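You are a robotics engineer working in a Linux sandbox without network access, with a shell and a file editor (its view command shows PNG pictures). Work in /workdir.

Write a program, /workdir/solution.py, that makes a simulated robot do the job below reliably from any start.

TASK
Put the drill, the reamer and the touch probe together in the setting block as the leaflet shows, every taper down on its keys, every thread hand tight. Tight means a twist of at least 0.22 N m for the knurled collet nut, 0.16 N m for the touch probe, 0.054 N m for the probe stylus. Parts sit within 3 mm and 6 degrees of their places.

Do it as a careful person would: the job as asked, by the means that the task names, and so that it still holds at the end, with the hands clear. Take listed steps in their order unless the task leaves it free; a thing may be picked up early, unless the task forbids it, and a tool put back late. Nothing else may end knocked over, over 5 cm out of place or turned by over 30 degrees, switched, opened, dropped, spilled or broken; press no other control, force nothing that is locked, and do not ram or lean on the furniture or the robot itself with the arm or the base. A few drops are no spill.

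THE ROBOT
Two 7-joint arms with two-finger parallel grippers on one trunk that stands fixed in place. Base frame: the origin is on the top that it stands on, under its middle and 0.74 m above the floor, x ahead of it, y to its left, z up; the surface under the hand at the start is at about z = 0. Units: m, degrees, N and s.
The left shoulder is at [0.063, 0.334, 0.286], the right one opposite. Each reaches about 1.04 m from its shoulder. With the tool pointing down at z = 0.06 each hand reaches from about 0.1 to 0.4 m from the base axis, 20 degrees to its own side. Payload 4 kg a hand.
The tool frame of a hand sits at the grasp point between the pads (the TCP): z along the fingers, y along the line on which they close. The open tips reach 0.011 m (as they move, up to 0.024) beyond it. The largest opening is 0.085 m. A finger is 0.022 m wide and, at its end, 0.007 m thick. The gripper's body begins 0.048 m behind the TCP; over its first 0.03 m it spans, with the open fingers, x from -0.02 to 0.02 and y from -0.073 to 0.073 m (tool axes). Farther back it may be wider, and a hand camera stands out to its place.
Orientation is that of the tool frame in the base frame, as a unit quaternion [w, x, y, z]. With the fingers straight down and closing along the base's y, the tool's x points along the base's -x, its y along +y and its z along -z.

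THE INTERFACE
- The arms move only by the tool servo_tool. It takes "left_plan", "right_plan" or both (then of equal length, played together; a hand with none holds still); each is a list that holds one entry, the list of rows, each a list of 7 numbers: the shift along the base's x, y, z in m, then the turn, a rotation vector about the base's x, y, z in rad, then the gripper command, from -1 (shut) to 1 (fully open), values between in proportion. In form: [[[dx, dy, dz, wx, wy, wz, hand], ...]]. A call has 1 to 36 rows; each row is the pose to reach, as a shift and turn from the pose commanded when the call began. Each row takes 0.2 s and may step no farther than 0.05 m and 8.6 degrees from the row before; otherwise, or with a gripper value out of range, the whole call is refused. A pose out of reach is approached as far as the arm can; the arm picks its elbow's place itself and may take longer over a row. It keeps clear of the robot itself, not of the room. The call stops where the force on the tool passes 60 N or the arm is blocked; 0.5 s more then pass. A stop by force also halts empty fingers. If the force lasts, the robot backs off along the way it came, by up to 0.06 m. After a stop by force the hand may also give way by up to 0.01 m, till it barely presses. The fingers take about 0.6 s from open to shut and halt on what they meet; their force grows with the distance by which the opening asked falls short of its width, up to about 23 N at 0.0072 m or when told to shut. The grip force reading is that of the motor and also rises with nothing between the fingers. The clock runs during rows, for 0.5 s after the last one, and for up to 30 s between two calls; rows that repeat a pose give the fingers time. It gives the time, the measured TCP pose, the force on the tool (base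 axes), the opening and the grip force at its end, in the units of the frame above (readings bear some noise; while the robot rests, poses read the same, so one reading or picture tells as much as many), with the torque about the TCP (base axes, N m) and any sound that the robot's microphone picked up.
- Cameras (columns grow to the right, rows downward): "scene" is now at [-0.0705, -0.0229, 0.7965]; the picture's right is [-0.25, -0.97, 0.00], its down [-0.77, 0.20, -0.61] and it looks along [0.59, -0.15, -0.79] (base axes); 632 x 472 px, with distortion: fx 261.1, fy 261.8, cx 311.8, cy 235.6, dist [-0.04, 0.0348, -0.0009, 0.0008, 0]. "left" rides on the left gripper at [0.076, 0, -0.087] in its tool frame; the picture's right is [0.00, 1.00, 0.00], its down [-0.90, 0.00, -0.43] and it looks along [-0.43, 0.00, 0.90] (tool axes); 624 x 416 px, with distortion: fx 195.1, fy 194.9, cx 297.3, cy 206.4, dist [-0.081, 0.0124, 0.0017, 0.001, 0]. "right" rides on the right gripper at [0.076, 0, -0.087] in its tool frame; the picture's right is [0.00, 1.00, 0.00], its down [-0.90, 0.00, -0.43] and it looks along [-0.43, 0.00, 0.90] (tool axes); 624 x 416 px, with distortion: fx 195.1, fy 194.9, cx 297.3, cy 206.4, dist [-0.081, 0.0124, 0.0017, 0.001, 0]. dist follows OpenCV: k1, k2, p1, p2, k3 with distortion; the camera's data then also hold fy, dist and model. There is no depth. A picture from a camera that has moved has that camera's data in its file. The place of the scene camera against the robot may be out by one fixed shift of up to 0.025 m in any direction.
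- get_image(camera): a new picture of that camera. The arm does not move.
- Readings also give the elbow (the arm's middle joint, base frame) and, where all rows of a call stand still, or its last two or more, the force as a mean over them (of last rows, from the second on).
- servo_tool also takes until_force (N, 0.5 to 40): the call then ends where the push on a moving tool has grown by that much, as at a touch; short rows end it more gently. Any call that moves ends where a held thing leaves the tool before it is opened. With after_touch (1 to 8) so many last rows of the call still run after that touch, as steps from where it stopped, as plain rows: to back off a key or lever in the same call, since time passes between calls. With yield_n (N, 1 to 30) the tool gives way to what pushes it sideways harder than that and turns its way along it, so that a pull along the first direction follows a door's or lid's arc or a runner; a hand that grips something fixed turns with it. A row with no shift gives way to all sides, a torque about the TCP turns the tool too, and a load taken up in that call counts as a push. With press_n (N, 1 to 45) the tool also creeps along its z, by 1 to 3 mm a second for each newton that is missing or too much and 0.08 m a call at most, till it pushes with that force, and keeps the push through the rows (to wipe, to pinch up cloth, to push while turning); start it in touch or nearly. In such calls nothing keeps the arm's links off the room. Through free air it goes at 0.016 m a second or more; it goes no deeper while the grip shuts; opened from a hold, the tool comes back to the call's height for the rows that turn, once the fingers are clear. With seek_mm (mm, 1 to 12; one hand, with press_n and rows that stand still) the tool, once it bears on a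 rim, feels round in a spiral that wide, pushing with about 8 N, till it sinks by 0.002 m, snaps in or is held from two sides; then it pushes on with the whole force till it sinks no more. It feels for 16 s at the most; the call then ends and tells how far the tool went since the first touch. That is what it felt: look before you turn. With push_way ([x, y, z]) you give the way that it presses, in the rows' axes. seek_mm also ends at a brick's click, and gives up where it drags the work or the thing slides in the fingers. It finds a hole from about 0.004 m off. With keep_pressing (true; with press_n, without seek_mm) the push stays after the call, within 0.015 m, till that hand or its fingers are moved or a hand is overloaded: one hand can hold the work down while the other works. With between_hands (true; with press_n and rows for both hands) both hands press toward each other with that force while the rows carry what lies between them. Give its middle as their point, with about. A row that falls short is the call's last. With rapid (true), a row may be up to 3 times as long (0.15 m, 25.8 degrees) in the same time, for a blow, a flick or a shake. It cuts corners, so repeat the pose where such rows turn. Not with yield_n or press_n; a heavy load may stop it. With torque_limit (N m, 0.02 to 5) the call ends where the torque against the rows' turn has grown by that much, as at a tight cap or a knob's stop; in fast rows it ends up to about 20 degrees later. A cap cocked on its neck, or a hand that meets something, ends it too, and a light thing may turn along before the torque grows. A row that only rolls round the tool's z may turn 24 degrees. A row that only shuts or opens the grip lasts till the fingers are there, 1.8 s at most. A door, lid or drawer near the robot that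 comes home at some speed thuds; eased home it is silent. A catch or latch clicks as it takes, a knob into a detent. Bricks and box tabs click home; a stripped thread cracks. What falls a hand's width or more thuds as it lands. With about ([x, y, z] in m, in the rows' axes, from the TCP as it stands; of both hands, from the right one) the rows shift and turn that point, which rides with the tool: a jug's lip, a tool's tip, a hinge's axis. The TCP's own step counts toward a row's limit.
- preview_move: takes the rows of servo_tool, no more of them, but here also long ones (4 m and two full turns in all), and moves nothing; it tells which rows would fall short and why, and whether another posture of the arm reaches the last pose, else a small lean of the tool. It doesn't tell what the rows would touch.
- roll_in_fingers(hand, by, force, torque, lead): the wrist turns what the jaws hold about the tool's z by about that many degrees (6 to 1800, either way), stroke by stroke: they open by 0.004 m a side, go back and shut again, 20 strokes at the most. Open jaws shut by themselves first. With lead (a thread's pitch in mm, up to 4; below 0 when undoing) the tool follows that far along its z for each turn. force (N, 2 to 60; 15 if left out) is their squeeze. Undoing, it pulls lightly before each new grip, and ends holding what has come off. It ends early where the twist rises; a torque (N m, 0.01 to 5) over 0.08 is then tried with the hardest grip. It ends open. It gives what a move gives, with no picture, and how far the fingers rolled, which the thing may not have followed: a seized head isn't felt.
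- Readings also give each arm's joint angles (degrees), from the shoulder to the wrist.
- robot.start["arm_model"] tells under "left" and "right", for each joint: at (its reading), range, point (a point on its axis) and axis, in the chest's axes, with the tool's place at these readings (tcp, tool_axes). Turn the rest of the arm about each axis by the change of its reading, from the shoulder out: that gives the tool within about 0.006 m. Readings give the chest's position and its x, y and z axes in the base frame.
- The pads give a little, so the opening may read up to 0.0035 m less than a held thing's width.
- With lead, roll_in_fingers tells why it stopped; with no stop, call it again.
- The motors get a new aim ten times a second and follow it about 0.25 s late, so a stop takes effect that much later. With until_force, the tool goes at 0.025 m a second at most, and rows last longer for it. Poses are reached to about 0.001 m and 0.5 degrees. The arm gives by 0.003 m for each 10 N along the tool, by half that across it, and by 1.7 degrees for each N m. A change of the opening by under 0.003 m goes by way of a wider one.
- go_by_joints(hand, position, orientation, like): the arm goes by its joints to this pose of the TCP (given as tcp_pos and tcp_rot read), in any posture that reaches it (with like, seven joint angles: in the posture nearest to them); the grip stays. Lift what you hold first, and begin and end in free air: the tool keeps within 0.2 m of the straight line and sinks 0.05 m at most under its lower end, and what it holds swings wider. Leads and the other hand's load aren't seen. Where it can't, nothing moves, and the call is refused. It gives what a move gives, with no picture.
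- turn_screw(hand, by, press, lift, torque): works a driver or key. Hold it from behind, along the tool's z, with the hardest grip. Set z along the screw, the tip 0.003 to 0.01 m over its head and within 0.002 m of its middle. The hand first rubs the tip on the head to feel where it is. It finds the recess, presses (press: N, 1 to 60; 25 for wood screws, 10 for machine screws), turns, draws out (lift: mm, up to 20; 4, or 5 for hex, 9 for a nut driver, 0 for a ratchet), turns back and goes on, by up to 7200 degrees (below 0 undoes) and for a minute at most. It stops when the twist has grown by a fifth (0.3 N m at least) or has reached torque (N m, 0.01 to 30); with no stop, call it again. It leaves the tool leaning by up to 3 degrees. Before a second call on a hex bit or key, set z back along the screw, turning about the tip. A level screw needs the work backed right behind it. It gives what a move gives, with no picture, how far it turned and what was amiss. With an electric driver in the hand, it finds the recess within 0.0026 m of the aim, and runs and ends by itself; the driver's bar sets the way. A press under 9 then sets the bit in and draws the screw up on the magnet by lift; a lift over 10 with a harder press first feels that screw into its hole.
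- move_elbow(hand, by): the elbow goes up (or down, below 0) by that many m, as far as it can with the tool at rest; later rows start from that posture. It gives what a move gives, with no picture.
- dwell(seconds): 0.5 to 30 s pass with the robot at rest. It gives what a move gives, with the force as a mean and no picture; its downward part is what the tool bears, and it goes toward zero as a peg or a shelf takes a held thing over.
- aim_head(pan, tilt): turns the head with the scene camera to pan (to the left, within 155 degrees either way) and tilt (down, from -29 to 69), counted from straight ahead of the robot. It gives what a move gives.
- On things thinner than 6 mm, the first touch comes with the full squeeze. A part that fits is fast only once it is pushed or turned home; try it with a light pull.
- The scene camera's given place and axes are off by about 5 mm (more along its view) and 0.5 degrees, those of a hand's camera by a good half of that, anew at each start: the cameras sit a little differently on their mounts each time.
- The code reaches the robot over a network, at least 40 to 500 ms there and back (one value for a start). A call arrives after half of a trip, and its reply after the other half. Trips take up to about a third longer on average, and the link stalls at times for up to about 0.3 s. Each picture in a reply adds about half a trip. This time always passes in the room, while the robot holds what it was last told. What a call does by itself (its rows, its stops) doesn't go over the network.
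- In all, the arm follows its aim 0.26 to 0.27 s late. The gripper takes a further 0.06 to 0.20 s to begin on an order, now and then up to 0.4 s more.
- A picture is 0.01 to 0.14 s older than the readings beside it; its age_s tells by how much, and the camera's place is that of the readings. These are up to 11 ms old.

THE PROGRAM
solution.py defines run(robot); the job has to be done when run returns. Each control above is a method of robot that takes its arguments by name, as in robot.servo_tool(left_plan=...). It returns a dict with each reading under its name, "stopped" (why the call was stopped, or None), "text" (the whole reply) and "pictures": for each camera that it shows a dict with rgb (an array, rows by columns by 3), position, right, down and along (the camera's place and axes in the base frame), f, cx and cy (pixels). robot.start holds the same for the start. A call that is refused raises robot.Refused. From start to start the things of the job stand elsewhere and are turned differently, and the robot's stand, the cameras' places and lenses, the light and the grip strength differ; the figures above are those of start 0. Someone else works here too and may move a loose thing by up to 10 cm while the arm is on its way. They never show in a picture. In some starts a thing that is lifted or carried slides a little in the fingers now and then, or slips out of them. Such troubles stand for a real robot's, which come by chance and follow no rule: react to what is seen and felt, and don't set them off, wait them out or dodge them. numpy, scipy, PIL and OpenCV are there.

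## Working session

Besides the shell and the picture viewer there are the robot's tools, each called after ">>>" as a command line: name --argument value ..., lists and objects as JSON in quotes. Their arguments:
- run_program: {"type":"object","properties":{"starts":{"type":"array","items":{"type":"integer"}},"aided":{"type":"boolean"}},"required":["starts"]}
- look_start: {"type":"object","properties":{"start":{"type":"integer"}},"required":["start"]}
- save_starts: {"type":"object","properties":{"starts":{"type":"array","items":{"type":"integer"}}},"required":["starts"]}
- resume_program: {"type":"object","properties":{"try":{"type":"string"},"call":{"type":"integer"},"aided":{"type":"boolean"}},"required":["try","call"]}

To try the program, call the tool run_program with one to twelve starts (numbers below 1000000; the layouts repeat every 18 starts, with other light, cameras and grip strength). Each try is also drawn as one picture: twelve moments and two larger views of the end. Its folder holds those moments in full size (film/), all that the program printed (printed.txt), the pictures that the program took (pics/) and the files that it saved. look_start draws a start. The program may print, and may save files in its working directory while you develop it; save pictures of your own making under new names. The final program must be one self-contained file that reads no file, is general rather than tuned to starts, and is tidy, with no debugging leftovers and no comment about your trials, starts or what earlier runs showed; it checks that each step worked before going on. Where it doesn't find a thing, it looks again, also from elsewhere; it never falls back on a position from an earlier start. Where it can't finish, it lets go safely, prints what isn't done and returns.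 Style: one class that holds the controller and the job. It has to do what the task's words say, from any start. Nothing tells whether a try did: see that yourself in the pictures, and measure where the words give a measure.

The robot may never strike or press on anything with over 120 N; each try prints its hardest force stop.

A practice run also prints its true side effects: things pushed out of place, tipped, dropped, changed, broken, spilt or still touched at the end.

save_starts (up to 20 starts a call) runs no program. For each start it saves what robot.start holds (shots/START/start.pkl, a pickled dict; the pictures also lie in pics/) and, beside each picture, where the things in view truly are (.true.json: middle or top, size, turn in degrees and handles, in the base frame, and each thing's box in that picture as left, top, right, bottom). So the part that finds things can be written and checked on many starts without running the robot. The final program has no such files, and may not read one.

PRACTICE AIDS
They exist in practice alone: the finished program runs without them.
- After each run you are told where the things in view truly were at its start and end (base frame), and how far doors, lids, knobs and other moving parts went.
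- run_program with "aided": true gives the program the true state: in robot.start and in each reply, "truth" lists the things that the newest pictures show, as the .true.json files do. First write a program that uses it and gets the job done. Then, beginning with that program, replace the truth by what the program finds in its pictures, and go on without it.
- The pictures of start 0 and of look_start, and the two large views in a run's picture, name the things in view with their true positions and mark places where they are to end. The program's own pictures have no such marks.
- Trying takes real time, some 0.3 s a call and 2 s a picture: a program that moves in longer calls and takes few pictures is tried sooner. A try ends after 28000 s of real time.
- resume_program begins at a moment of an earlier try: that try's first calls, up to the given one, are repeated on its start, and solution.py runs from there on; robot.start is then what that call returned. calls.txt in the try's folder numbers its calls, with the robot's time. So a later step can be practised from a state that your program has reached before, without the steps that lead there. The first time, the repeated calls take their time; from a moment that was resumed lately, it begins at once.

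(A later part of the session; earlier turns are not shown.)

View /workdir/view/a.png

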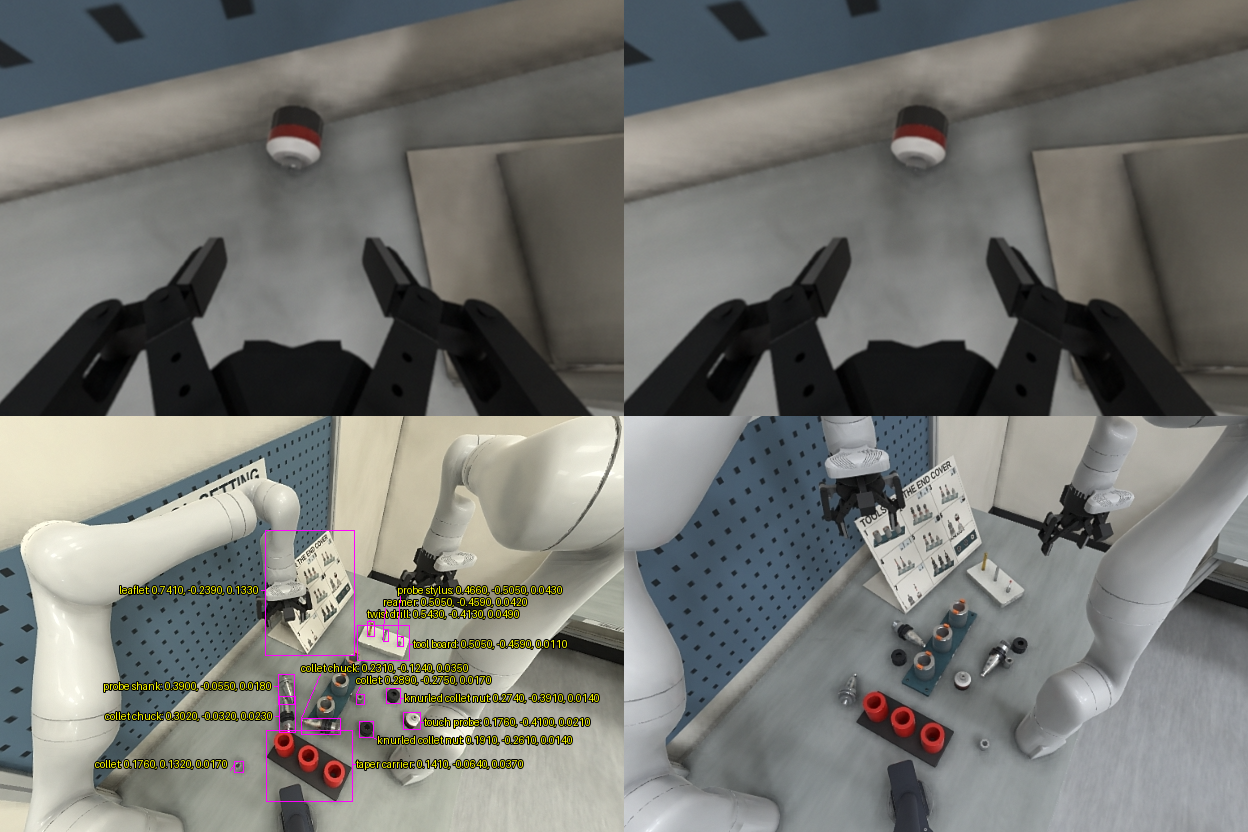

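```bash
cd /workdir/dev && wc -l *.py *.txt *.sh | tail -60 && cat build.sh && cat a_geom.py b_parts.py
```

```text
   295 c_motion.py
     2 cfg_drop.py
     3 cfg_slide.py
   422 d_vision.py
    48 dbg.py
    11 e1.py
    30 e10.py
    13 e2.py
    21 e3.py
    35 e4.py
    77 e5.py
    11 e6.py
    96 e6lib.py
    16 e7.py
    21 e8.py
     8 e9.py
     5 ed.py
   423 f_sight.py
    32 fake.py
   445 g_job.py
    30 inj.py
    14 k1.py
     9 k2.py
    13 moves.py
   105 off.py
     9 t1.py
    22 t10.py
    36 t11.py
    21 t12.py
    15 t13.py
    25 t14.py
    12 t15.py
    14 t16.py
    13 t17.py
    21 t18.py
    21 t19.py
     6 t2.py
    20 t20.py
    14 t21.py
    10 t22.py
     7 t23.py
     8 t24.py
    12 t25.py
    20 t26.py
    17 t27.py
    20 t28.py
    10 t3.py
    12 t4.py
    20 t5.py
     6 t6.py
    15 t7.py
    19 t8.py
    12 t9.py
    45 vlib.py
    58 xlib.py
     4 h_run.txt
     3 brief.sh
     2 build.sh
     3 story.sh
  3132 total
#!/bin/bash
cd /workdir/dev; cat a_geom.py b_parts.py d_vision.py c_motion.py f_sight.py $(ls g_job.py h_steps.py 2>/dev/null) "$@" > ../solution.py; python -c "import ast;ast.parse(open('/workdir/solution.py').read())"
"""Assembles a drill, a reamer and a touch probe in the setting block."""
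from functools import lru_cache, partial
from itertools import product
from types import SimpleNamespace as Thing

import cv2
import numpy as np
from scipy import ndimage
from scipy.optimize import least_squares
from scipy.spatial.transform import Rotation

HANDS = ("left", "right")
OTHER = {"left": "right", "right": "left"}
X, Y, UP = np.eye(3)
DOWN = np.diag([-1.0, 1.0, -1.0])
MM = 0.001
FULL_OPENING = 0.085
CAMERA = np.array([0.076, 0.0, -0.087])


def unit(v):
    return v / np.maximum(np.linalg.norm(v, axis=-1, keepdims=True), 1e-12)


def norm(v):
    return np.linalg.norm(v, axis=-1)


def spin(axis, angle):
    """Rotation matrices about one unit axis, by an angle or an array of angles (rad)."""
    k = np.array([[0, -axis[2], axis[1]], [axis[2], 0, -axis[0]], [-axis[1], axis[0], 0]])
    angle = np.asarray(angle, float)[..., None, None]
    return np.eye(3) + np.sin(angle) * k + (1 - np.cos(angle)) * (k @ k)


def turn(axis, degrees):
    return spin(axis, np.radians(degrees))


def from_rotvec(w):
    return Rotation.from_rotvec(w).as_matrix()


def to_rotvec(rot):
    return Rotation.from_matrix(rot).as_rotvec()


def heading(degrees):
    return turn(UP, degrees) @ X


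def bearing(v):
    return np.degrees(np.arctan2(v[1], v[0]))


def angle_between(a, b):
    return np.degrees(np.arccos(np.clip(np.sum(unit(a) * unit(b), -1), -1, 1)))


def wrap(angle):
    return (angle + np.pi) % (2 * np.pi) - np.pi


def across(axis):
    """Two unit vectors square to an axis; the first is level."""
    a = np.cross(UP, axis)
    a = unit(a) if norm(a) > 1e-6 else X
    return a, np.cross(axis, a)


def swing(a, b):
    """The shortest rotation that takes unit vector a to b."""
    w = np.cross(a, b)
    return spin(unit(w) if norm(w) > 1e-9 else across(a)[0], np.arctan2(norm(w), a @ b))


def at_height(p, z):
    return np.array([p[0], p[1], z])


def tip_reach(opening):
    """How far the finger tips stand beyond the TCP at an opening."""
    lean = (opening / 2 - 0.0049) / 0.0572
    return min(0.024, 0.011 + 0.0572 * (np.sqrt(1 - lean ** 2) - 0.754))


def hand_spheres(opening):
    """Gripper, camera and wrist as spheres (x, y, z, radius) in the tool frame."""
    tip, half = tip_reach(opening), opening / 2
    finger = [(x, half + y, tip, 0) for x in (-0.011, 0.011) for y in (0, 0.007)]
    finger += [(x, half + 0.0035, tip - 0.0035, 0.0035) for x in (-0.008, 0, 0.008)]
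    finger += [(x, half + 0.0065, tip - z, 0.0067) for x in (-0.0055, 0.0055) for z in (0.011, 0.019, 0.027, 0.035)]
    finger += [(x, half + y, tip - 0.049, 0.0105) for x in (-0.009, 0.009) for y in (0.011, 0.021)]
    knuckle, root = np.array([half + 0.023, tip - 0.05]), np.array([0.062, tip - 0.098])
    finger += [(x, *(knuckle + s * (root - knuckle)), 0.012) for x in (-0.005, 0.005) for s in (0.3, 0.65, 1.0)]
    body = [(0, y, -0.068, 0.021) for y in (-0.022, 0, 0.022)]
    body += [(0, y, -0.09, 0.023) for y in (-0.025, 0.025)]
    body += [(0, 0, -z, 0.042) for z in (0.125, 0.16, 0.195, 0.23)]
    body += [(0.081, 0, -0.099, 0.025), (0.05, 0, -0.115, 0.018), (-0.045, 0, -0.098, 0.021)]
    body += [(0.06, y, -0.155, 0.023) for y in (-0.028, 0, 0.028)]
    return np.array(finger + [(x, -y, z, r) for x, y, z, r in finger] + body)


def box(centre, rot, half):
    return ("box", np.asarray(centre, float), rot, np.asarray(half, float))


def rod(a, b, radius):
    a, b = np.asarray(a, float), np.asarray(b, float)
    return ("rod", (a + b) / 2, unit(b - a), np.array([radius, norm(b - a) / 2]))


def solid_distance(solid, points):
    """Signed distance of points from a box or a cylinder."""
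    kind, centre, frame, half = solid
    d = points - centre
    if kind == "box":
        out = np.abs(d @ frame) - half
    else:
        h = d @ frame
        out = np.stack([np.sqrt(np.maximum(np.sum(d * d, -1) - h * h, 0)), np.abs(h)], -1) - half
    return norm(np.maximum(out, 0)) + np.minimum(out.max(-1), 0)


def clearance(spheres, solids, limit=0.06):
    """Least gap, up to a limit, between each set of spheres (..., n, 4) and the solids."""
    flat = spheres.reshape(-1, 4)
    gap = np.full(len(flat), limit)
    for solid in solids:
        reach = norm(solid[3]) + limit + flat[:, 3]
        d = flat[:, :3] - solid[1]
        near = np.flatnonzero(np.einsum("ij,ij->i", d, d) < reach * reach)
        if len(near):
            gap[near] = np.minimum(gap[near], solid_distance(solid, flat[near, :3]) - flat[near, 3])
    return gap.reshape(spheres.shape[:-1]).min(-1)


def placed(spheres, pos, rot):
    """Spheres of the tool frame carried to one or many poses."""
    centres = np.einsum("...ij,nj->...ni", rot, spheres[:, :3]) + np.asarray(pos)[..., None, :]
    return np.concatenate([centres, np.broadcast_to(spheres[:, 3:], centres.shape[:-1] + (1,))], -1)


# ---------------------------------------------------------------- arm kinematics

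def forward(arm, q):
    """Joint points, joint axes, TCP and tool axes for joint angles (..., 7) in rad."""
    q = np.asarray(q, float) - arm.at
    rot, shift = np.broadcast_to(np.eye(3), q.shape[:-1] + (3, 3)), np.zeros(q.shape[:-1] + (3,))
    points, axes = [], []
    for i in range(7):
        points.append(rot @ arm.points[i] + shift)
        axes.append(rot @ arm.axes[i])
        rot = rot @ spin(arm.axes[i], q[..., i])
        shift = points[-1] - rot @ arm.points[i]
    return np.stack(points, -2), np.stack(axes, -2), rot @ arm.tcp + shift, rot @ arm.tool


def make_arm(model, chest):
    arm = Thing(at=np.radians(model["at"]), limits=np.radians(model["range"]), points=model["point"] + chest,
                axes=unit(np.array(model["axis"])), tcp=model["tcp"] + chest,
                tool=Rotation.from_matrix(np.transpose(model["tool_axes"])).as_matrix())
    arm.points, arm.axes, arm.tcp, arm.tool = forward(arm, np.zeros(7))
    arm.at = np.zeros(7)
    arm.limits[2], arm.limits[5, 0] = np.radians([-125, 125]), np.radians(5)
    arm.signs = np.sign(arm.axes.sum(1))
    arm.shoulder = at_height(arm.points[0], arm.points[1, 2])
    arm.upper, arm.fore, arm.hand = np.diff([*arm.points[[1, 3, 5], 2], arm.tcp[2]])
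    return arm


def refine(arm, q, pos, rot, steps=4):
    """Newton steps from joint angles q toward a tool pose; returns the angles and what is missing."""
    for step in range(steps + 1):
        points, axes, tcp, tool = forward(arm, q)
        twist = np.cross(np.swapaxes(tool, -1, -2), np.swapaxes(rot, -1, -2)).sum(-2) / 2
        error = np.concatenate([pos - tcp, 0.2 * twist], -1)
        if step < steps:
            jac = np.concatenate([np.cross(axes, tcp[..., None, :] - points), 0.2 * axes], -1)
            square = np.swapaxes(jac, -1, -2) @ jac + 1e-5 * np.eye(6)
            q = q + np.clip((jac @ np.linalg.solve(square, error[..., None]))[..., 0], -0.4, 0.4)
    return q, norm(error)


def postures(arm, pos, rot, swivels):
    """Rough joint angles (poses, postures, 7) for tool poses, with the elbow swivelled by each of some angles."""
    def euler(r, sign):
        return np.stack([np.arctan2(sign * r[..., 1, 2], sign * r[..., 0, 2]),
                         sign * np.arccos(np.clip(r[..., 2, 2], -1, 1)),
                         np.arctan2(sign * r[..., 2, 1], -sign * r[..., 2, 0])], -1)

    line = pos - arm.hand * rot[:, :, 2] - arm.shoulder
    span, line = norm(line), unit(line)
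    bend = np.arccos(np.clip((span ** 2 - arm.upper ** 2 - arm.fore ** 2) / (2 * arm.upper * arm.fore), -1, 1))
    rise = np.arctan2(arm.fore * np.sin(bend), arm.upper + arm.fore * np.cos(bend))[:, None, None]
    side = unit(np.cross(UP, line))[:, None]
    top = np.cross(line[:, None], side)
    swivels = np.radians(swivels)[None, :, None]
    out = np.cos(swivels) * top + np.sin(swivels) * side
    upper = np.cos(rise) * line[:, None] + np.sin(rise) * out
    hinge = np.cross(out, line[:, None])
    frame = np.stack([np.cross(hinge, upper), hinge, upper], -1)
    wrist = np.swapaxes(frame @ spin(Y, bend)[:, None], -1, -2) @ (rot @ arm.tool.T)[:, None]
    bends = np.broadcast_to(bend[:, None, None], frame.shape[:2] + (1,))
    return np.concatenate([np.concatenate([euler(frame, s), bends, euler(wrist, arm.signs[5])], -1)
                           for s in (1, -1)], 1) * arm.signs


def limit_room(arm, q):
    return np.minimum(q - arm.limits[:, 0], arm.limits[:, 1] - q)


def effort(a, b):
    """How far apart two postures are; the big joints count most."""
    return norm((b - a) * (1, 1, 0.8, 0.8, 0.5, 0.5, 0.35))


def link_spheres(points):
    """Upper arm, forearm and wrist as spheres, from the joint points."""
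    rows = []
    for a, b, radius, count in ((1, 3, 0.056, 8), (3, 5, 0.05, 7), (5, 6, 0.046, 3)):
        for s in np.linspace(0, 1, count) if a < 5 else (0.25, 0.5):
            centre = points[..., a, :] * (1 - s) + points[..., b, :] * s
            rows.append(np.concatenate([centre, np.full(centre.shape[:-1] + (1,), radius)], -1))
    return np.stack(rows, -2)


# ---------------------------------------------------------------- the things of the job

BLACK, WHITE, RED, ORANGE, GOLD, TEAL, STEEL = range(7)

# Round things: (height, radius, colour up to the next point) in mm, along the axis as they stand in the end.
TAPER = [(-64, 0, STEEL), (-64, 3.5, STEEL), (-62, 5.3, STEEL), (-58, 5.3, STEEL), (-56, 3.5, STEEL), (-51, 3.5, STEEL),
         (-51, 6.5, STEEL), (-47, 6.5, STEEL), (-47, 8.8, STEEL)]
FLANGE = [(0, 15.8), (0, 23), (10.5, 23), (12.5, 19.5), (14.5, 19.5), (16.5, 23), (21, 23)]
PROFILES = {
    "chuck": TAPER + [(h, r, BLACK) for h, r in FLANGE]
             + [(21, 16, BLACK), (31, 16, STEEL), (43, 16, STEEL), (43, 15.6, STEEL), (54, 15.6, STEEL), (54, 12.5, STEEL), (29, 9.5, STEEL), (29, 0, STEEL)],
    "shank": TAPER + [(h, r, STEEL) for h, r in FLANGE]
             + [(21, 16, STEEL), (30, 16, STEEL), (30, 6, STEEL), (43, 6, STEEL), (43, 0, STEEL)],
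    "collet": [(0, 5.3, STEEL), (0, 9.6, STEEL), (26, 12.5, STEEL), (31, 12.5, STEEL), (34, 11.6, STEEL), (34, 5.6, BLACK)],
    "nut": [(0, 16.5, BLACK), (0, 21.5, BLACK), (22, 21.5, BLACK), (22, 20.5, BLACK), (27, 20.5, BLACK), (27, 9, BLACK),
            (23, 9, BLACK), (23, 16.5, BLACK)],
    "probe": [(14, 0, BLACK), (14, 6, BLACK), (0, 6, BLACK), (0, 22, BLACK), (14, 22, RED), (26, 22, WHITE), (28, 22, WHITE),
              (34, 15.5, WHITE), (34, 7.8, STEEL), (42, 7.8, STEEL), (42, 2.4, BLACK), (35, 2.4, BLACK), (35, 0, BLACK)],
    "drill": [(0, 0, GOLD), (0, 5, GOLD), (86, 5, GOLD), (89, 0, GOLD)],
    "reamer": [(0, 0, STEEL), (0, 5, STEEL), (44, 5, STEEL), (46, 4.6, STEEL), (76, 4.6, STEEL), (76, 0, STEEL)],
    "stylus": [(0, 0, STEEL), (0, 2, STEEL), (6, 2, STEEL), (6, 6.3, STEEL), (20, 6.3, STEEL), (20, 1.7, STEEL),
               (48.5, 1.7, RED), (50, 3.1, RED), (52.7, 3.1, RED), (54.5, 1, RED), (54.5, 0, RED)],
    "socket": [(12, 0, STEEL), (12, 26.6, STEEL), (77.7, 26.6, STEEL), (77.7, 16.8, STEEL), (30, 9.5, STEEL), (30, 0, STEEL)],
    "cup": [(8, 0, RED), (8, 26.6, RED), (74, 26.6, RED), (74, 16.3, RED), (28, 10, RED), (28, 0, RED)],
}

# The same as cylinders (from, to, radius), for keeping clear of them.
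HULLS = {
    "chuck": [(-64, -47, 6.5), (-47, -30, 11.3), (-30, -15, 13.5), (-15, 0, 15.8), (0, 21, 23), (21, 54, 16)],
    "shank": [(-64, -47, 6.5), (-47, -30, 11.3), (-30, -15, 13.5), (-15, 0, 15.8), (0, 21, 23), (21, 30, 16), (30, 43, 6)],
    "collet": [(0, 34, 12.5)],
    "nut": [(0, 27, 21.5)],
    "probe": [(0, 31, 22), (31, 42, 8)],
    "drill": [(0, 89, 5)],
    "reamer": [(0, 76, 5)],
    "stylus": [(0, 6, 2), (6, 20, 6.5), (20, 54.5, 3)],
}
HULLS = {kind: np.array(rods) * MM for kind, rods in HULLS.items()}

# How each kind may rest on the bench (the rise of its axis in degrees), and the least score that counts as seeing it.
RESTS = {"chuck": (1, 15, -90), "nut": (90, -90, 0), "probe": (90, 0, -44), "shank": (0, 16), "collet": (90, -90, 7),
         "drill": (0, 90), "reamer": (0, 90), "stylus": (0, -8)}
LEANS = (-72, -22, -12, 12, 22, 72)
LEAST = {"chuck": 0.15, "nut": 0.28, "probe": 0.22, "shank": 0.075, "collet": 0.12, "drill": 0.2, "reamer": 0.12, "stylus": 0.12}

# What stays hidden of a part in its seat or in its hole of the board: all below this height on its axis.
SUNK = {"chuck": -0.001, "shank": -0.001, "collet": 0.025, "drill": 0.034, "reamer": 0.034, "nut": -0.001, "probe": -0.001,
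        "stylus": 0.005}

# Heights over the bench of a part's origin: clear of what it goes on, on the rim of that, surely in or on, and home.
# Then the play that it has there.
SEATS = {kind: Thing(clear=clear, rim=rim, entered=entered, home=home, play=play)
         for kinds, clear, rim, entered, home, play in (
             (("chuck", "shank"), 0.152, 0.142, 0.11, 0.078, 0.003), (("collet",), 0.136, 0.132, 0.121, 0.108, 0.0025),
             (("drill", "reamer"), 0.146, 0.142, 0.128, 0.108, 0.0012), (("nut",), 0.203, 0.132, 0.1275, 0.12, 0.0012),
             (("probe",), 0.125, 0.121, 0.116, 0.108, 0.0016), (("stylus",), 0.154, 0.1505, 0.1486, 0.1445, 0.0011))
         for kind in kinds}

# Where to feel for a seat, in steps of its play: along the pads, where a part may have slid or swung, and across them.
# The second place is one on the rim, which tells how far the part stands out of the fingers.
PECKS = np.array([(0, 0), (0, 3)] + sorted(((i + j % 2 / 2, 0.87 * j) for i in range(-5, 6) for j in range(-2, 3)),
                                             key=lambda peck: np.hypot(0.4 * peck[0], peck[1]))[:27])

# Pitch (mm) and the twist (N m) to tighten with, well over what the task asks for.
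THREADS = {"nut": (1.5, 0.4), "probe": (1.5, 0.33), "stylus": (0.7, 0.11)}

# Where to hold: height on the axis, width, reach of the tips past that point, how firm that is, and the angles of the
# hand to the axis, best first. A weak grip may sag and serves to move a part aside; a slight one only to pull it along.
FIRM, WEAK, SLIGHT = range(3)
ASLANT = (0, 20, 35, 48, 60, 75, 90, 120, 135)
ACROSS = (90, 75, 110, 55, 130, 40, 145)
ON_HOLDER = [(0.012, 0.046, 0.013, FIRM, (55, 45, 65, 75, 35, 90, 110, 130)), (-0.014, 0.03, 0.011, SLIGHT, (90, 110, 130)),
             (-0.034, 0.0245, 0.008, SLIGHT, ACROSS), (-0.057, 0.0106, 0.004, SLIGHT, ACROSS)]
GRIPS = {
    "chuck": ON_HOLDER + [(0.043, 0.0315, 0.011, FIRM, (0,)), (0.038, 0.0318, 0.011, WEAK, (75, 90, 55, 40))],
    "shank": ON_HOLDER + [(0.026, 0.032, 0.0035, FIRM, (0,)), (0.033, 0.032, 0.011, WEAK, (90, 75))],
    "collet": [(0.03, 0.025, 0.0045, FIRM, ASLANT[:2]), (0.0295, 0.025, 0.0075, FIRM, ASLANT[2:]),
               (0.02, 0.025, 0.008, WEAK, (90, 120, 135, 160, 180))],
    "drill": [(0.07, 0.01, 0.012, FIRM, ASLANT[:2]), (0.056, 0.01, 0.01, FIRM, ASLANT[2:]), (0.025, 0.01, 0.01, WEAK, ACROSS),
              (0.08, 0.01, 0.005, SLIGHT, ACROSS), (0.007, 0.01, 0.005, SLIGHT, ACROSS)],
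    "reamer": [(0.06, 0.0095, 0.012, FIRM, ASLANT[:2]), (0.054, 0.0095, 0.01, FIRM, ASLANT[2:]), (0.025, 0.01, 0.01, WEAK, ACROSS),
               (0.069, 0.0095, 0.005, SLIGHT, ACROSS), (0.007, 0.01, 0.005, SLIGHT, ACROSS)],
    "nut": [(0.016, 0.043, 0.006, FIRM, ASLANT), (0.008, 0.043, 0.006, WEAK, (160, 180))],
    "probe": [(0.016, 0.044, 0.008, FIRM, ASLANT), (0.008, 0.044, 0.006, WEAK, (160, 180))],
    "stylus": [(0.015, 0.0128, 0.005, FIRM, ASLANT), (0.045, 0.005, 0.004, SLIGHT, ACROSS)],
}

# The steps of the leaflet: what goes on which socket, counted from the left as seen from the front.
STEPS = [[("chuck", 0), ("chuck", 1), ("shank", 2)], [("collet", 0), ("collet", 1)], [("drill", 0), ("reamer", 1)],
         [("nut", 0), ("nut", 1)], [("probe", 2)], [("stylus", 2)]]

HOLDERS, CUTTERS, SQUAT = ("chuck", "shank"), ("drill", "reamer"), ("collet", "nut", "probe")
HOVER, LIFT, RELEASE = 0.06, 0.09, 0.014
PATIENCE = 2400
WALL = 0.39
HOLES = (-0.06, 0, 0.06)
HOLE_FLOORS = {"drill": 0.004, "reamer": 0.004, "stylus": 0.016}
SOCKETS = np.array([-0.1, 0, 0.1])
CUPS = np.array([-0.08, 0, 0.08])
LANDMARKS = {"block": [("socket", (x, 0, 0.0777)) for x in SOCKETS], "carrier": [("cup", (0, y, 0.074)) for y in CUPS]}
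LEAFLET = turn(X, -28.9)


def part_solids(part):
    return [rod(part.pos + a * part.axis, part.pos + b * part.axis, r) for a, b, r in HULLS[part.kind]]


def part_spheres(kind, pos, axis):
    rows = []
    for a, b, r in HULLS[kind]:
        inset = min(0.7 * r, (b - a) / 2)
        for h in np.linspace(a + inset, b - inset, int((b - a - 2 * inset) / max(r, 0.008)) + 2):
            rows.append((*(pos + h * axis), r))
    return np.array(rows)


def upright(axis):
    return abs(axis[2]) > 0.9999


def has_room(kind, pos, axis, solids):
    """Whether a part could be at a pose without reaching into the solids."""
    return clearance(part_spheres(kind, pos, axis), solids) > -max(0.003, 0.3 * HULLS[kind][:, 2].max())


def fixture_solids(name, pos, rot):
    """The block, carrier, board or leaflet at a place: its flat foot first, then what stands on it."""
    def slab(centre, half, frame=np.eye(3)):
        return box(pos + rot @ centre, rot @ frame, half)

    def post(x, y, top, radius):
        return rod(pos + rot @ (x, y, 0), pos + rot @ (x, y, top), radius)

    if name == "block":
        return [slab((0, 0, 0.006), (0.15, 0.04, 0.006))] + [post(x, 0, 0.084, 0.0265) for x in SOCKETS]
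    if name == "carrier":
        return [slab((0, 0, 0.004), (0.05, 0.115, 0.004))] + [post(0, y, 0.074, 0.0275) for y in CUPS]
    if name == "board":
        return [slab((0, 0, 0.011), (0.05, 0.09, 0.011))]
    return [slab((0, 0, 0.002), (0.214, 0.1, 0.002)), slab((0, -0.023, 0.1325), (0.215, 0.007, 0.155), LEAFLET),
            slab((0, 0.04, 0.1), (0.015, 0.055, 0.1))]


@lru_cache(None)
def grips_of(kind):
    """The ways to hold a kind of part, as its place in the tool frame, cheapest first."""
    grips = []
    for height, width, depth, hold, tilts in GRIPS[kind]:
        for rank, tilt in enumerate(tilts):
            for side, shallow in product((1, -1), (0, 0.35, 0.6, 0.8)) if tilt % 180 else [(1, 0)]:
                axis = turn(Y, -side * tilt) @ -UP
                corner = side * shallow * 0.011 * np.sign(90 - tilt)
                point = np.array([corner, 0, tip_reach(width) - (1 - shallow) * depth])
                grip = Thing(kind=kind, pos=point - height * axis, axis=axis, height=height, width=width, tilt=tilt,
                             hold=min(hold + (shallow > 0.5 + 0.2 * (hold == FIRM) and kind in HOLDERS), SLIGHT),
                             cost=0.3 * rank + 4 * shallow + 2 * hold + (tilt > 0 and tilts[0] < 40))
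                if clearance(hand_spheres(width), part_solids(grip)) > -0.002:
                    grips.append(grip)
    return sorted(grips, key=lambda grip: grip.cost)


def tool_poses(grip, pos, axis, step=15):
    """The poses of the tool, all round the axis, that hold a part at a pose with a grip."""
    y = turn(axis, np.arange(0, 360, step)) @ across(axis)[0]
    inner = unit(Y - grip.axis[1] * grip.axis)
    rot = np.stack([0 * y + axis, y, np.cross(axis, y)], -1) @ np.array([grip.axis, inner, np.cross(grip.axis, inner)])
    rot = rot[rot[:, 2, 2] < -0.2]
    return pos - rot @ grip.pos, rot
```

```bash
cd /workdir/dev && cat c_motion.py
```

```text
Setback = RuntimeError


class Job:
    """The controller and the job."""

    def __init__(self, robot):
        self.robot = robot
        self.state = dict(robot.start)
        chest = np.array(self.state["chest position"])
        self.arms = {h: make_arm(self.state["arm_model"][h], chest) for h in HANDS}
        self.opening = {h: FULL_OPENING for h in HANDS}
        self.held = {h: None for h in HANDS}
        self.random = np.random.default_rng(0)
        self.fixtures = {}
        self.walls = []
        self.parts = [Thing(kind=kind, pos=None, axis=UP, last=None, socket=None, grip=None, tight=False, done=False,
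                            tries=0, rolled=0, askew=False) for step in STEPS for kind, _ in step]
        self.letdowns = []
        self.parked = set()
        self.visited = {h: [self.joints(h)] for h in HANDS}
        self.trunk = [rod((0, 0, 0), (0, 0, 0.065), 0.052), box((-0.045, 0, 0.075), np.eye(3), (0.12, 0.028, 0.018)),
                      rod((-0.03, 0, 0.09), (-0.16, 0, 0.8), 0.03), rod((-0.16, 0, 0.72), (-0.16, 0, 1.0), 0.13)]
        self.mounts = {camera: np.zeros(6) for camera in (*HANDS, "scene")}
        self.places = {}
        self.active = HANDS[0]
        self.work = np.array([0.3, 0, 0])

    # ------------------------------------------------------------ readings and plain moves

    def call(self, name, **arguments):
        reply = getattr(self.robot, name)(**arguments)
        self.state.update(reply)
        return reply

    def pose(self, hand):
        w, x, y, z = self.state[hand + "_tcp_rot"]
        return np.array(self.state[hand + "_tcp_pos"]), Rotation.from_quat([x, y, z, w]).as_matrix()

    def joints(self, hand):
        return np.radians(self.state[hand + "_joint angles"])

    def gap(self, hand):
        return self.state[hand + "_opening"]

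    def force(self, hand):
        return np.array(self.state[hand + "_force"])

    def play(self, hand, rows, **options):
        """Plays rows of (shift, turn) with the present grip."""
        grip = float(np.clip(2 * self.opening[hand] / FULL_OPENING - 1, -1, 1))
        plan = [[*map(float, shift), *map(float, twist), grip] for shift, twist in rows]
        return self.call("servo_tool", **{hand + "_plan": [plan]}, **options)

    def shift(self, hand, by, twist=np.zeros(3), step=0.03, turn_step=7.0, rest=0, **options):
        count = int(np.clip(np.ceil(max(norm(by) / step, np.degrees(norm(twist)) / turn_step)), 1, 36 - rest))
        shares = [min(1, (i + 1) / count) for i in range(count + rest)]
        return self.play(hand, [(s * by, s * twist) for s in shares], **options)

    def line(self, hand, pos, rot=None, **options):
        here, facing = self.pose(hand)
        return self.shift(hand, pos - here, np.zeros(3) if rot is None else to_rotvec(rot @ facing.T), **options)

    def fingers(self, hand, opening):
        self.opening[hand] = min(opening, FULL_OPENING)
        return self.shift(hand, np.zeros(3), rest=1)

    # ------------------------------------------------------------ room for the arms

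    def fixed(self, without=()):
        return [solid for name, group in self.fixtures.items() if name not in without for solid in group]

    def things(self, without=()):
        """The solids on the bench."""
        solids = self.fixed(without)
        for part in self.parts:
            if part.pos is not None and not any(part is p for p in (*without, *self.held.values())):
                solids += part_solids(part)
        return solids

    def feet(self, radius):
        return [rod(at_height(arm.shoulder, 0), arm.shoulder, radius) for arm in self.arms.values()]

    def carried(self, hand):
        """What the hand holds, as spheres in the tool frame."""
        part = self.held[hand]
        return np.zeros((0, 4)) if part is None else part_spheres(part.kind, part.grip.pos, part.grip.axis)

    def arm_solids(self, hand):
        points, _, pos, rot = forward(self.arms[hand], self.joints(hand))
        solids = [rod(at_height(points[0], 0), at_height(points[0], 0.34), 0.055)]
        for a, b, radius in ((points[1], points[3], 0.056), (points[3], points[5], 0.05)):
            solids.append(rod(a - radius * unit(b - a), b + radius * unit(b - a), radius))
        solids.append(rod(points[5], points[6], 0.046))
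        solids.append(box(pos + rot @ (0.02, 0, -0.125), rot, (0.08, 0.05, 0.045)))
        solids.append(box(pos + rot @ (0, 0, -0.04), rot, (0.022, 0.075, 0.064)))
        for *centre, radius in placed(self.carried(hand), pos, rot):
            solids.append(box(centre, np.eye(3), (radius, radius, radius)))
        return solids

    def room(self, hand, q, solids, opening=None, load=None, alone=False):
        """How much room (m) the arm has in each posture, beyond its links' allowances; alone: the other arm will make way."""
        points, _, pos, rot = forward(self.arms[hand], q)
        tool = hand_spheres(self.gap(hand) if opening is None else opening)
        tool = placed(np.concatenate([tool, self.carried(hand) if load is None else load]), pos, rot)
        links = link_spheres(points)
        robot = self.trunk + self.arm_solids(OTHER[hand])[:1 if alone and OTHER[hand] not in self.parked else None]
        foot = self.arms[hand].shoulder
        own = [rod(at_height(foot, 0), at_height(foot, 0.34), 0.055)]
        upper = tool[..., :, None, :3] - links[..., None, :8, :3]
        gaps = [clearance(tool, solids), (tool[..., 2] - tool[..., 3]).min(-1) + 0.001,
                clearance(tool, robot[:2] + own) - 0.008, clearance(tool, robot[2:] + self.walls) - 0.02,
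                (norm(upper) - tool[..., 3:] - 0.056).min((-1, -2)) - 0.015,
                clearance(links[..., 2:, :], solids) - 0.012, (links[..., 2] - links[..., 3]).min(-1) - 0.015,
                clearance(links, robot + self.walls, 0.09) - 0.022, clearance(links[..., 11:, :], own) - 0.01]
        return np.min(gaps, 0)

    def awkwardness(self, hand, q):
        """A cost for postures near the ends of the joints, near a straight wrist or with the elbow out."""
        arm = self.arms[hand]
        points = forward(arm, q)[0]
        line = unit(points[..., 5, :] - arm.shoulder)
        lean = np.sum((points[..., 3, :] - arm.shoulder) * unit(np.cross(UP, line)), -1)
        ends = np.maximum(1 - limit_room(arm, q) / np.radians([30, 20, 60, 12, 60, 20, 35]), 0)
        return 2 * np.sum(ends ** 2, -1) + 12 * lean ** 2

    def track(self, hand, q, poses):
        """Follows tool poses from postures q; returns the postures on the way and which starts get through."""
        arm, way, good = self.arms[hand], [], True
        for pos, rot in poses:
            q, error = refine(arm, q, pos, rot, 2)
            good = good & (error < 0.0015) & (limit_room(arm, q).min(-1) > np.radians(3))
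            way.append(q)
        return np.stack(way, -2), good

    def solutions(self, hand, pos, rot, swivels=(-50, -25, 0, 25, 50)):
        """Joint angles for many tool poses: the angles, and the index of the pose that each belongs to."""
        arm = self.arms[hand]
        q = postures(arm, pos, rot, np.array(swivels, float))
        index = np.repeat(np.arange(len(pos)), q.shape[1])
        q = q.reshape(-1, 7)
        keep = limit_room(arm, q).min(-1) > 0
        q, error = refine(arm, q[keep], pos[index[keep]], rot[index[keep]], 3)
        good = (error < 0.001) & (limit_room(arm, q).min(-1) > np.radians(4))
        return q[good], index[keep][good]

    def choose(self, hand, chains, costs, solids, least=0.002, start=None, **body):
        """Picks the best of several chains of tool poses, each (pos (n, 3), rot (n, 3, 3)) of one length.

        Returns its cost, its index and the postures at its first and last pose, or None."""
        if not len(chains):
            return None
        pos, rot = np.array([c[0] for c in chains]), np.array([c[1] for c in chains])
        start = self.joints(hand) if start is None else start
        q, index = self.solutions(hand, pos[:, 0], rot[:, 0])
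        near, error = refine(self.arms[hand], np.tile(start, (len(pos), 1)), pos[:, 0], rot[:, 0], 8)
        q, index = np.concatenate([q, near[error < 0.001]]), np.concatenate([index, np.flatnonzero(error < 0.001)])
        if not len(q):
            return None
        way, good = self.track(hand, q, [(pos[index, i], rot[index, i]) for i in range(pos.shape[1])])
        way, index = way[good], index[good]
        cost = np.asarray(costs)[index] + self.awkwardness(hand, way).max(-1)
        cost += 0.3 * np.abs(way[:, 0] - start).max(-1) + 0.05 * np.abs(way[:, 0] - start).sum(-1)
        order = np.argsort(cost)[:480]
        for first in range(0, len(order), 40):
            some = order[first:first + 40]
            free = self.room(hand, way[some], solids, **body).min(-1) > least
            if free.any():
                best = some[np.argmax(free)]
                return Thing(cost=cost[best], index=index[best], first=way[best, 0], last=way[best, -1])
        return None

    # ------------------------------------------------------------ free moves

    def route(self, hand, goal, solids):
        """Postures that lead to the goal with room to spare, joined by straight runs of the joints.

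        Ways grow from both ends, first upward and then at random, till two of them can be joined."""
        def free(a, b):
            """The share of each run from postures a to postures b that comes before anything is too near."""
            shares = (1 - np.cos(np.linspace(0, np.pi, int(effort(a, b).max() / 0.045) + 5))) / 2
            q = a + np.multiply.outer(shares, b - a)
            away = norm(forward(arm, q)[2][..., None, :] - end_pos)
            need = np.minimum(margin, (np.minimum(end_room, 0.01) - 0.002 + 5 * margin * away).min(-1))
            return shares[np.cumprod(self.room(hand, q[1:], solids) >= need[1:], 0).sum(0)]

        def grow(ways, first):
            tips = np.array([way[-1] for way in ways])
            if first:
                roots, rises = np.zeros(4, int), np.outer((0.04, 0.09, 0.16, 0.25), UP)
                aims = refine(arm, tips[roots], forward(arm, tips)[2] + rises, forward(arm, tips[roots])[3])[0]
            else:
                aims = ends[0] + self.random.uniform(-0.3, 1.3, (10, 7)) * (ends[1] - ends[0]) + self.random.normal(0, 0.45, (10, 7))
                aims = np.concatenate([aims, self.random.permutation(self.visited[hand][-8:])[:2]])
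                some = self.random.integers(len(tips), size=8)
                roots = np.concatenate([effort(tips, aims[:, None]).argmin(1), some])
                _, _, pos, rot = forward(arm, tips[some])
                pos = pos + self.random.normal(0, 0.06, (8, 3)) + 0.04 * UP
                aims = np.concatenate([aims, refine(arm, tips[some], pos, from_rotvec(self.random.normal(0, 0.2, (8, 3))) @ rot)[0]])
            steps = np.clip(aims, arm.limits[:, 0] + 0.08, arm.limits[:, 1] - 0.08) - tips[roots]
            steps *= np.minimum(1, 1.1 / (effort(0, steps) + 1e-6))[:, None]
            shares = free(tips[roots], tips[roots] + steps)
            ways += [ways[root] + [tips[root] + (1 if share == 1 else 0.7 * share) * step]
                     for root, share, step in zip(roots, shares, steps) if share * effort(0, step) > 0.06]

        def detours(ways):
            """A cost for ways with many turns, and for those that carry a part high."""
            heights = forward(arm, [way[-1] for way in ways])[2][:, 2]
            return 0.1 * np.array([len(way) for way in ways]) + 3 * heights * (self.held[hand] is not None)

        arm, ends = self.arms[hand], np.array([self.joints(hand), goal])
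        end_room, end_pos = self.room(hand, ends, solids), forward(arm, ends)[2]
        out, back, tried = [[ends[0]]], [[goal]], set()
        for attempt in range(70):
            margin = 0.02 if attempt < 8 else 0.008
            cost = effort(np.array([way[-1] for way in out])[:, None], np.array([way[-1] for way in back]))
            cost += np.add.outer(detours(out), detours(back))
            for pair in tried:
                cost[pair] = np.inf
            for _ in range(min(8, cost.size - len(tried))):
                a, b = np.unravel_index(cost.argmin(), cost.shape)
                if free(out[a][-1], back[b][-1]) == 1:
                    way, short = out[a] + back[b][::-1], []
                    while len(way) > 1:
                        way = way[next((i for i in range(len(way) - 1, 1, -1) if free(way[0], way[i]) == 1), 1):]
                        short.append(way[0])
                    return short
                tried.add((a, b))
                cost[a] += 0.3
                cost[:, b] += 0.3
                cost[a, b] = np.inf
            grow(out, attempt == 0)
            grow(back, attempt == 0)
        raise Setback(f"the {hand} arm finds no way")

    def run_joints(self, hand, goal):
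        """One straight run of the joints: as tool rows where the arm follows by itself, else by its joints."""
        arm, start = self.arms[hand], self.joints(hand)
        fine = np.linspace(start, goal, 60)
        _, _, arc, rot = forward(arm, fine)
        pace = max(norm(np.diff(arc, axis=0)).max() / 0.038, np.abs(fine[1] - fine[0]).max() / 0.16,
                   norm(to_rotvec(rot[1:] @ np.swapaxes(rot[:-1], 1, 2))).max() / 0.13)
        count = int(np.ceil(59 * pace)) + 1
        _, _, pos, rot = forward(arm, np.linspace(start, goal, count + 1)[1:])
        way, good = self.track(hand, start, zip(pos, rot))
        here, facing = self.pose(hand)
        twists = to_rotvec(rot @ facing.T)
        if (count < 35 and good and np.abs(way[-1] - goal).max() < 0.25 and limit_room(arm, way).min() > 0.15
                and norm(twists).max() < 2.8 and norm(np.diff(twists, axis=0, prepend=[np.zeros(3)])).max() < 0.149):
            rows = list(zip(pos - here, twists))
            self.unhindered(hand, self.play(hand, rows + rows[-1:]))
            if np.abs(self.joints(hand) - goal).max() < 0.3 and norm(self.pose(hand)[0] - pos[-1]) < 0.008:
                return
        elif (norm(arc - np.linspace(arc[0], arc[-1], 60)).max() > 0.13
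              or arc[:, 2].min() < arc[[0, -1], 2].min() - 0.03):
            self.run_joints(hand, (start + goal) / 2)
            self.run_joints(hand, goal)
            return
        x, y, z, w = map(float, Rotation.from_matrix(rot[-1]).as_quat())
        try:
            self.unhindered(hand, self.call("go_by_joints", hand=hand, position=pos[-1].tolist(),
                                            orientation=[w, x, y, z], like=np.degrees(goal).tolist()))
        except self.robot.Refused as refusal:
            if np.abs(goal - self.joints(hand)).max() < 0.4:
                raise Setback(f"the {hand} arm refuses: {refusal}") from None
            self.run_joints(hand, (self.joints(hand) + goal) / 2)
            self.run_joints(hand, goal)

    def unhindered(self, hand, reply):
        if reply["stopped"]:
            raise Setback(f"the {hand} arm stopped: {reply['stopped']}")

    def travel(self, hand, goal, solids=None):
        self.parked.discard(hand)
        for posture in self.route(hand, goal, self.things() if solids is None else solids):
            self.visited[hand].append(self.joints(hand))
            self.run_joints(hand, posture)

    def raised(self, hand):
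        """A posture with the arm standing up over its own foot."""
        arm, start = self.arms[hand], self.joints(hand)
        q = np.radians([(base, lean, 0, bend, 0, wrist, np.clip(np.degrees(start[6]), -140, 140))
                        for base in range(-150, 151, 15) for lean in (-12, 0) for bend, wrist in ((25, 30), (40, 70))])
        points, _, pos, _ = forward(arm, q)
        nearest = np.minimum(norm(pos[:, :2] - self.work[:2]), norm(points[:, 5, :2] - self.work[:2]))
        cost = 0.5 * np.abs(q - start).max(-1) - nearest - 2 * pos[:, 2] - 3 * np.minimum(norm(pos[:, :2]), 0.4)
        cost += 9 * ramp(self.room(hand, q, self.things()), 0.038, 0)
        return q[np.argmin(cost)]

    def park(self, hand):
        if hand not in self.parked:
            self.travel(hand, self.raised(hand))
            self.parked.add(hand)
```

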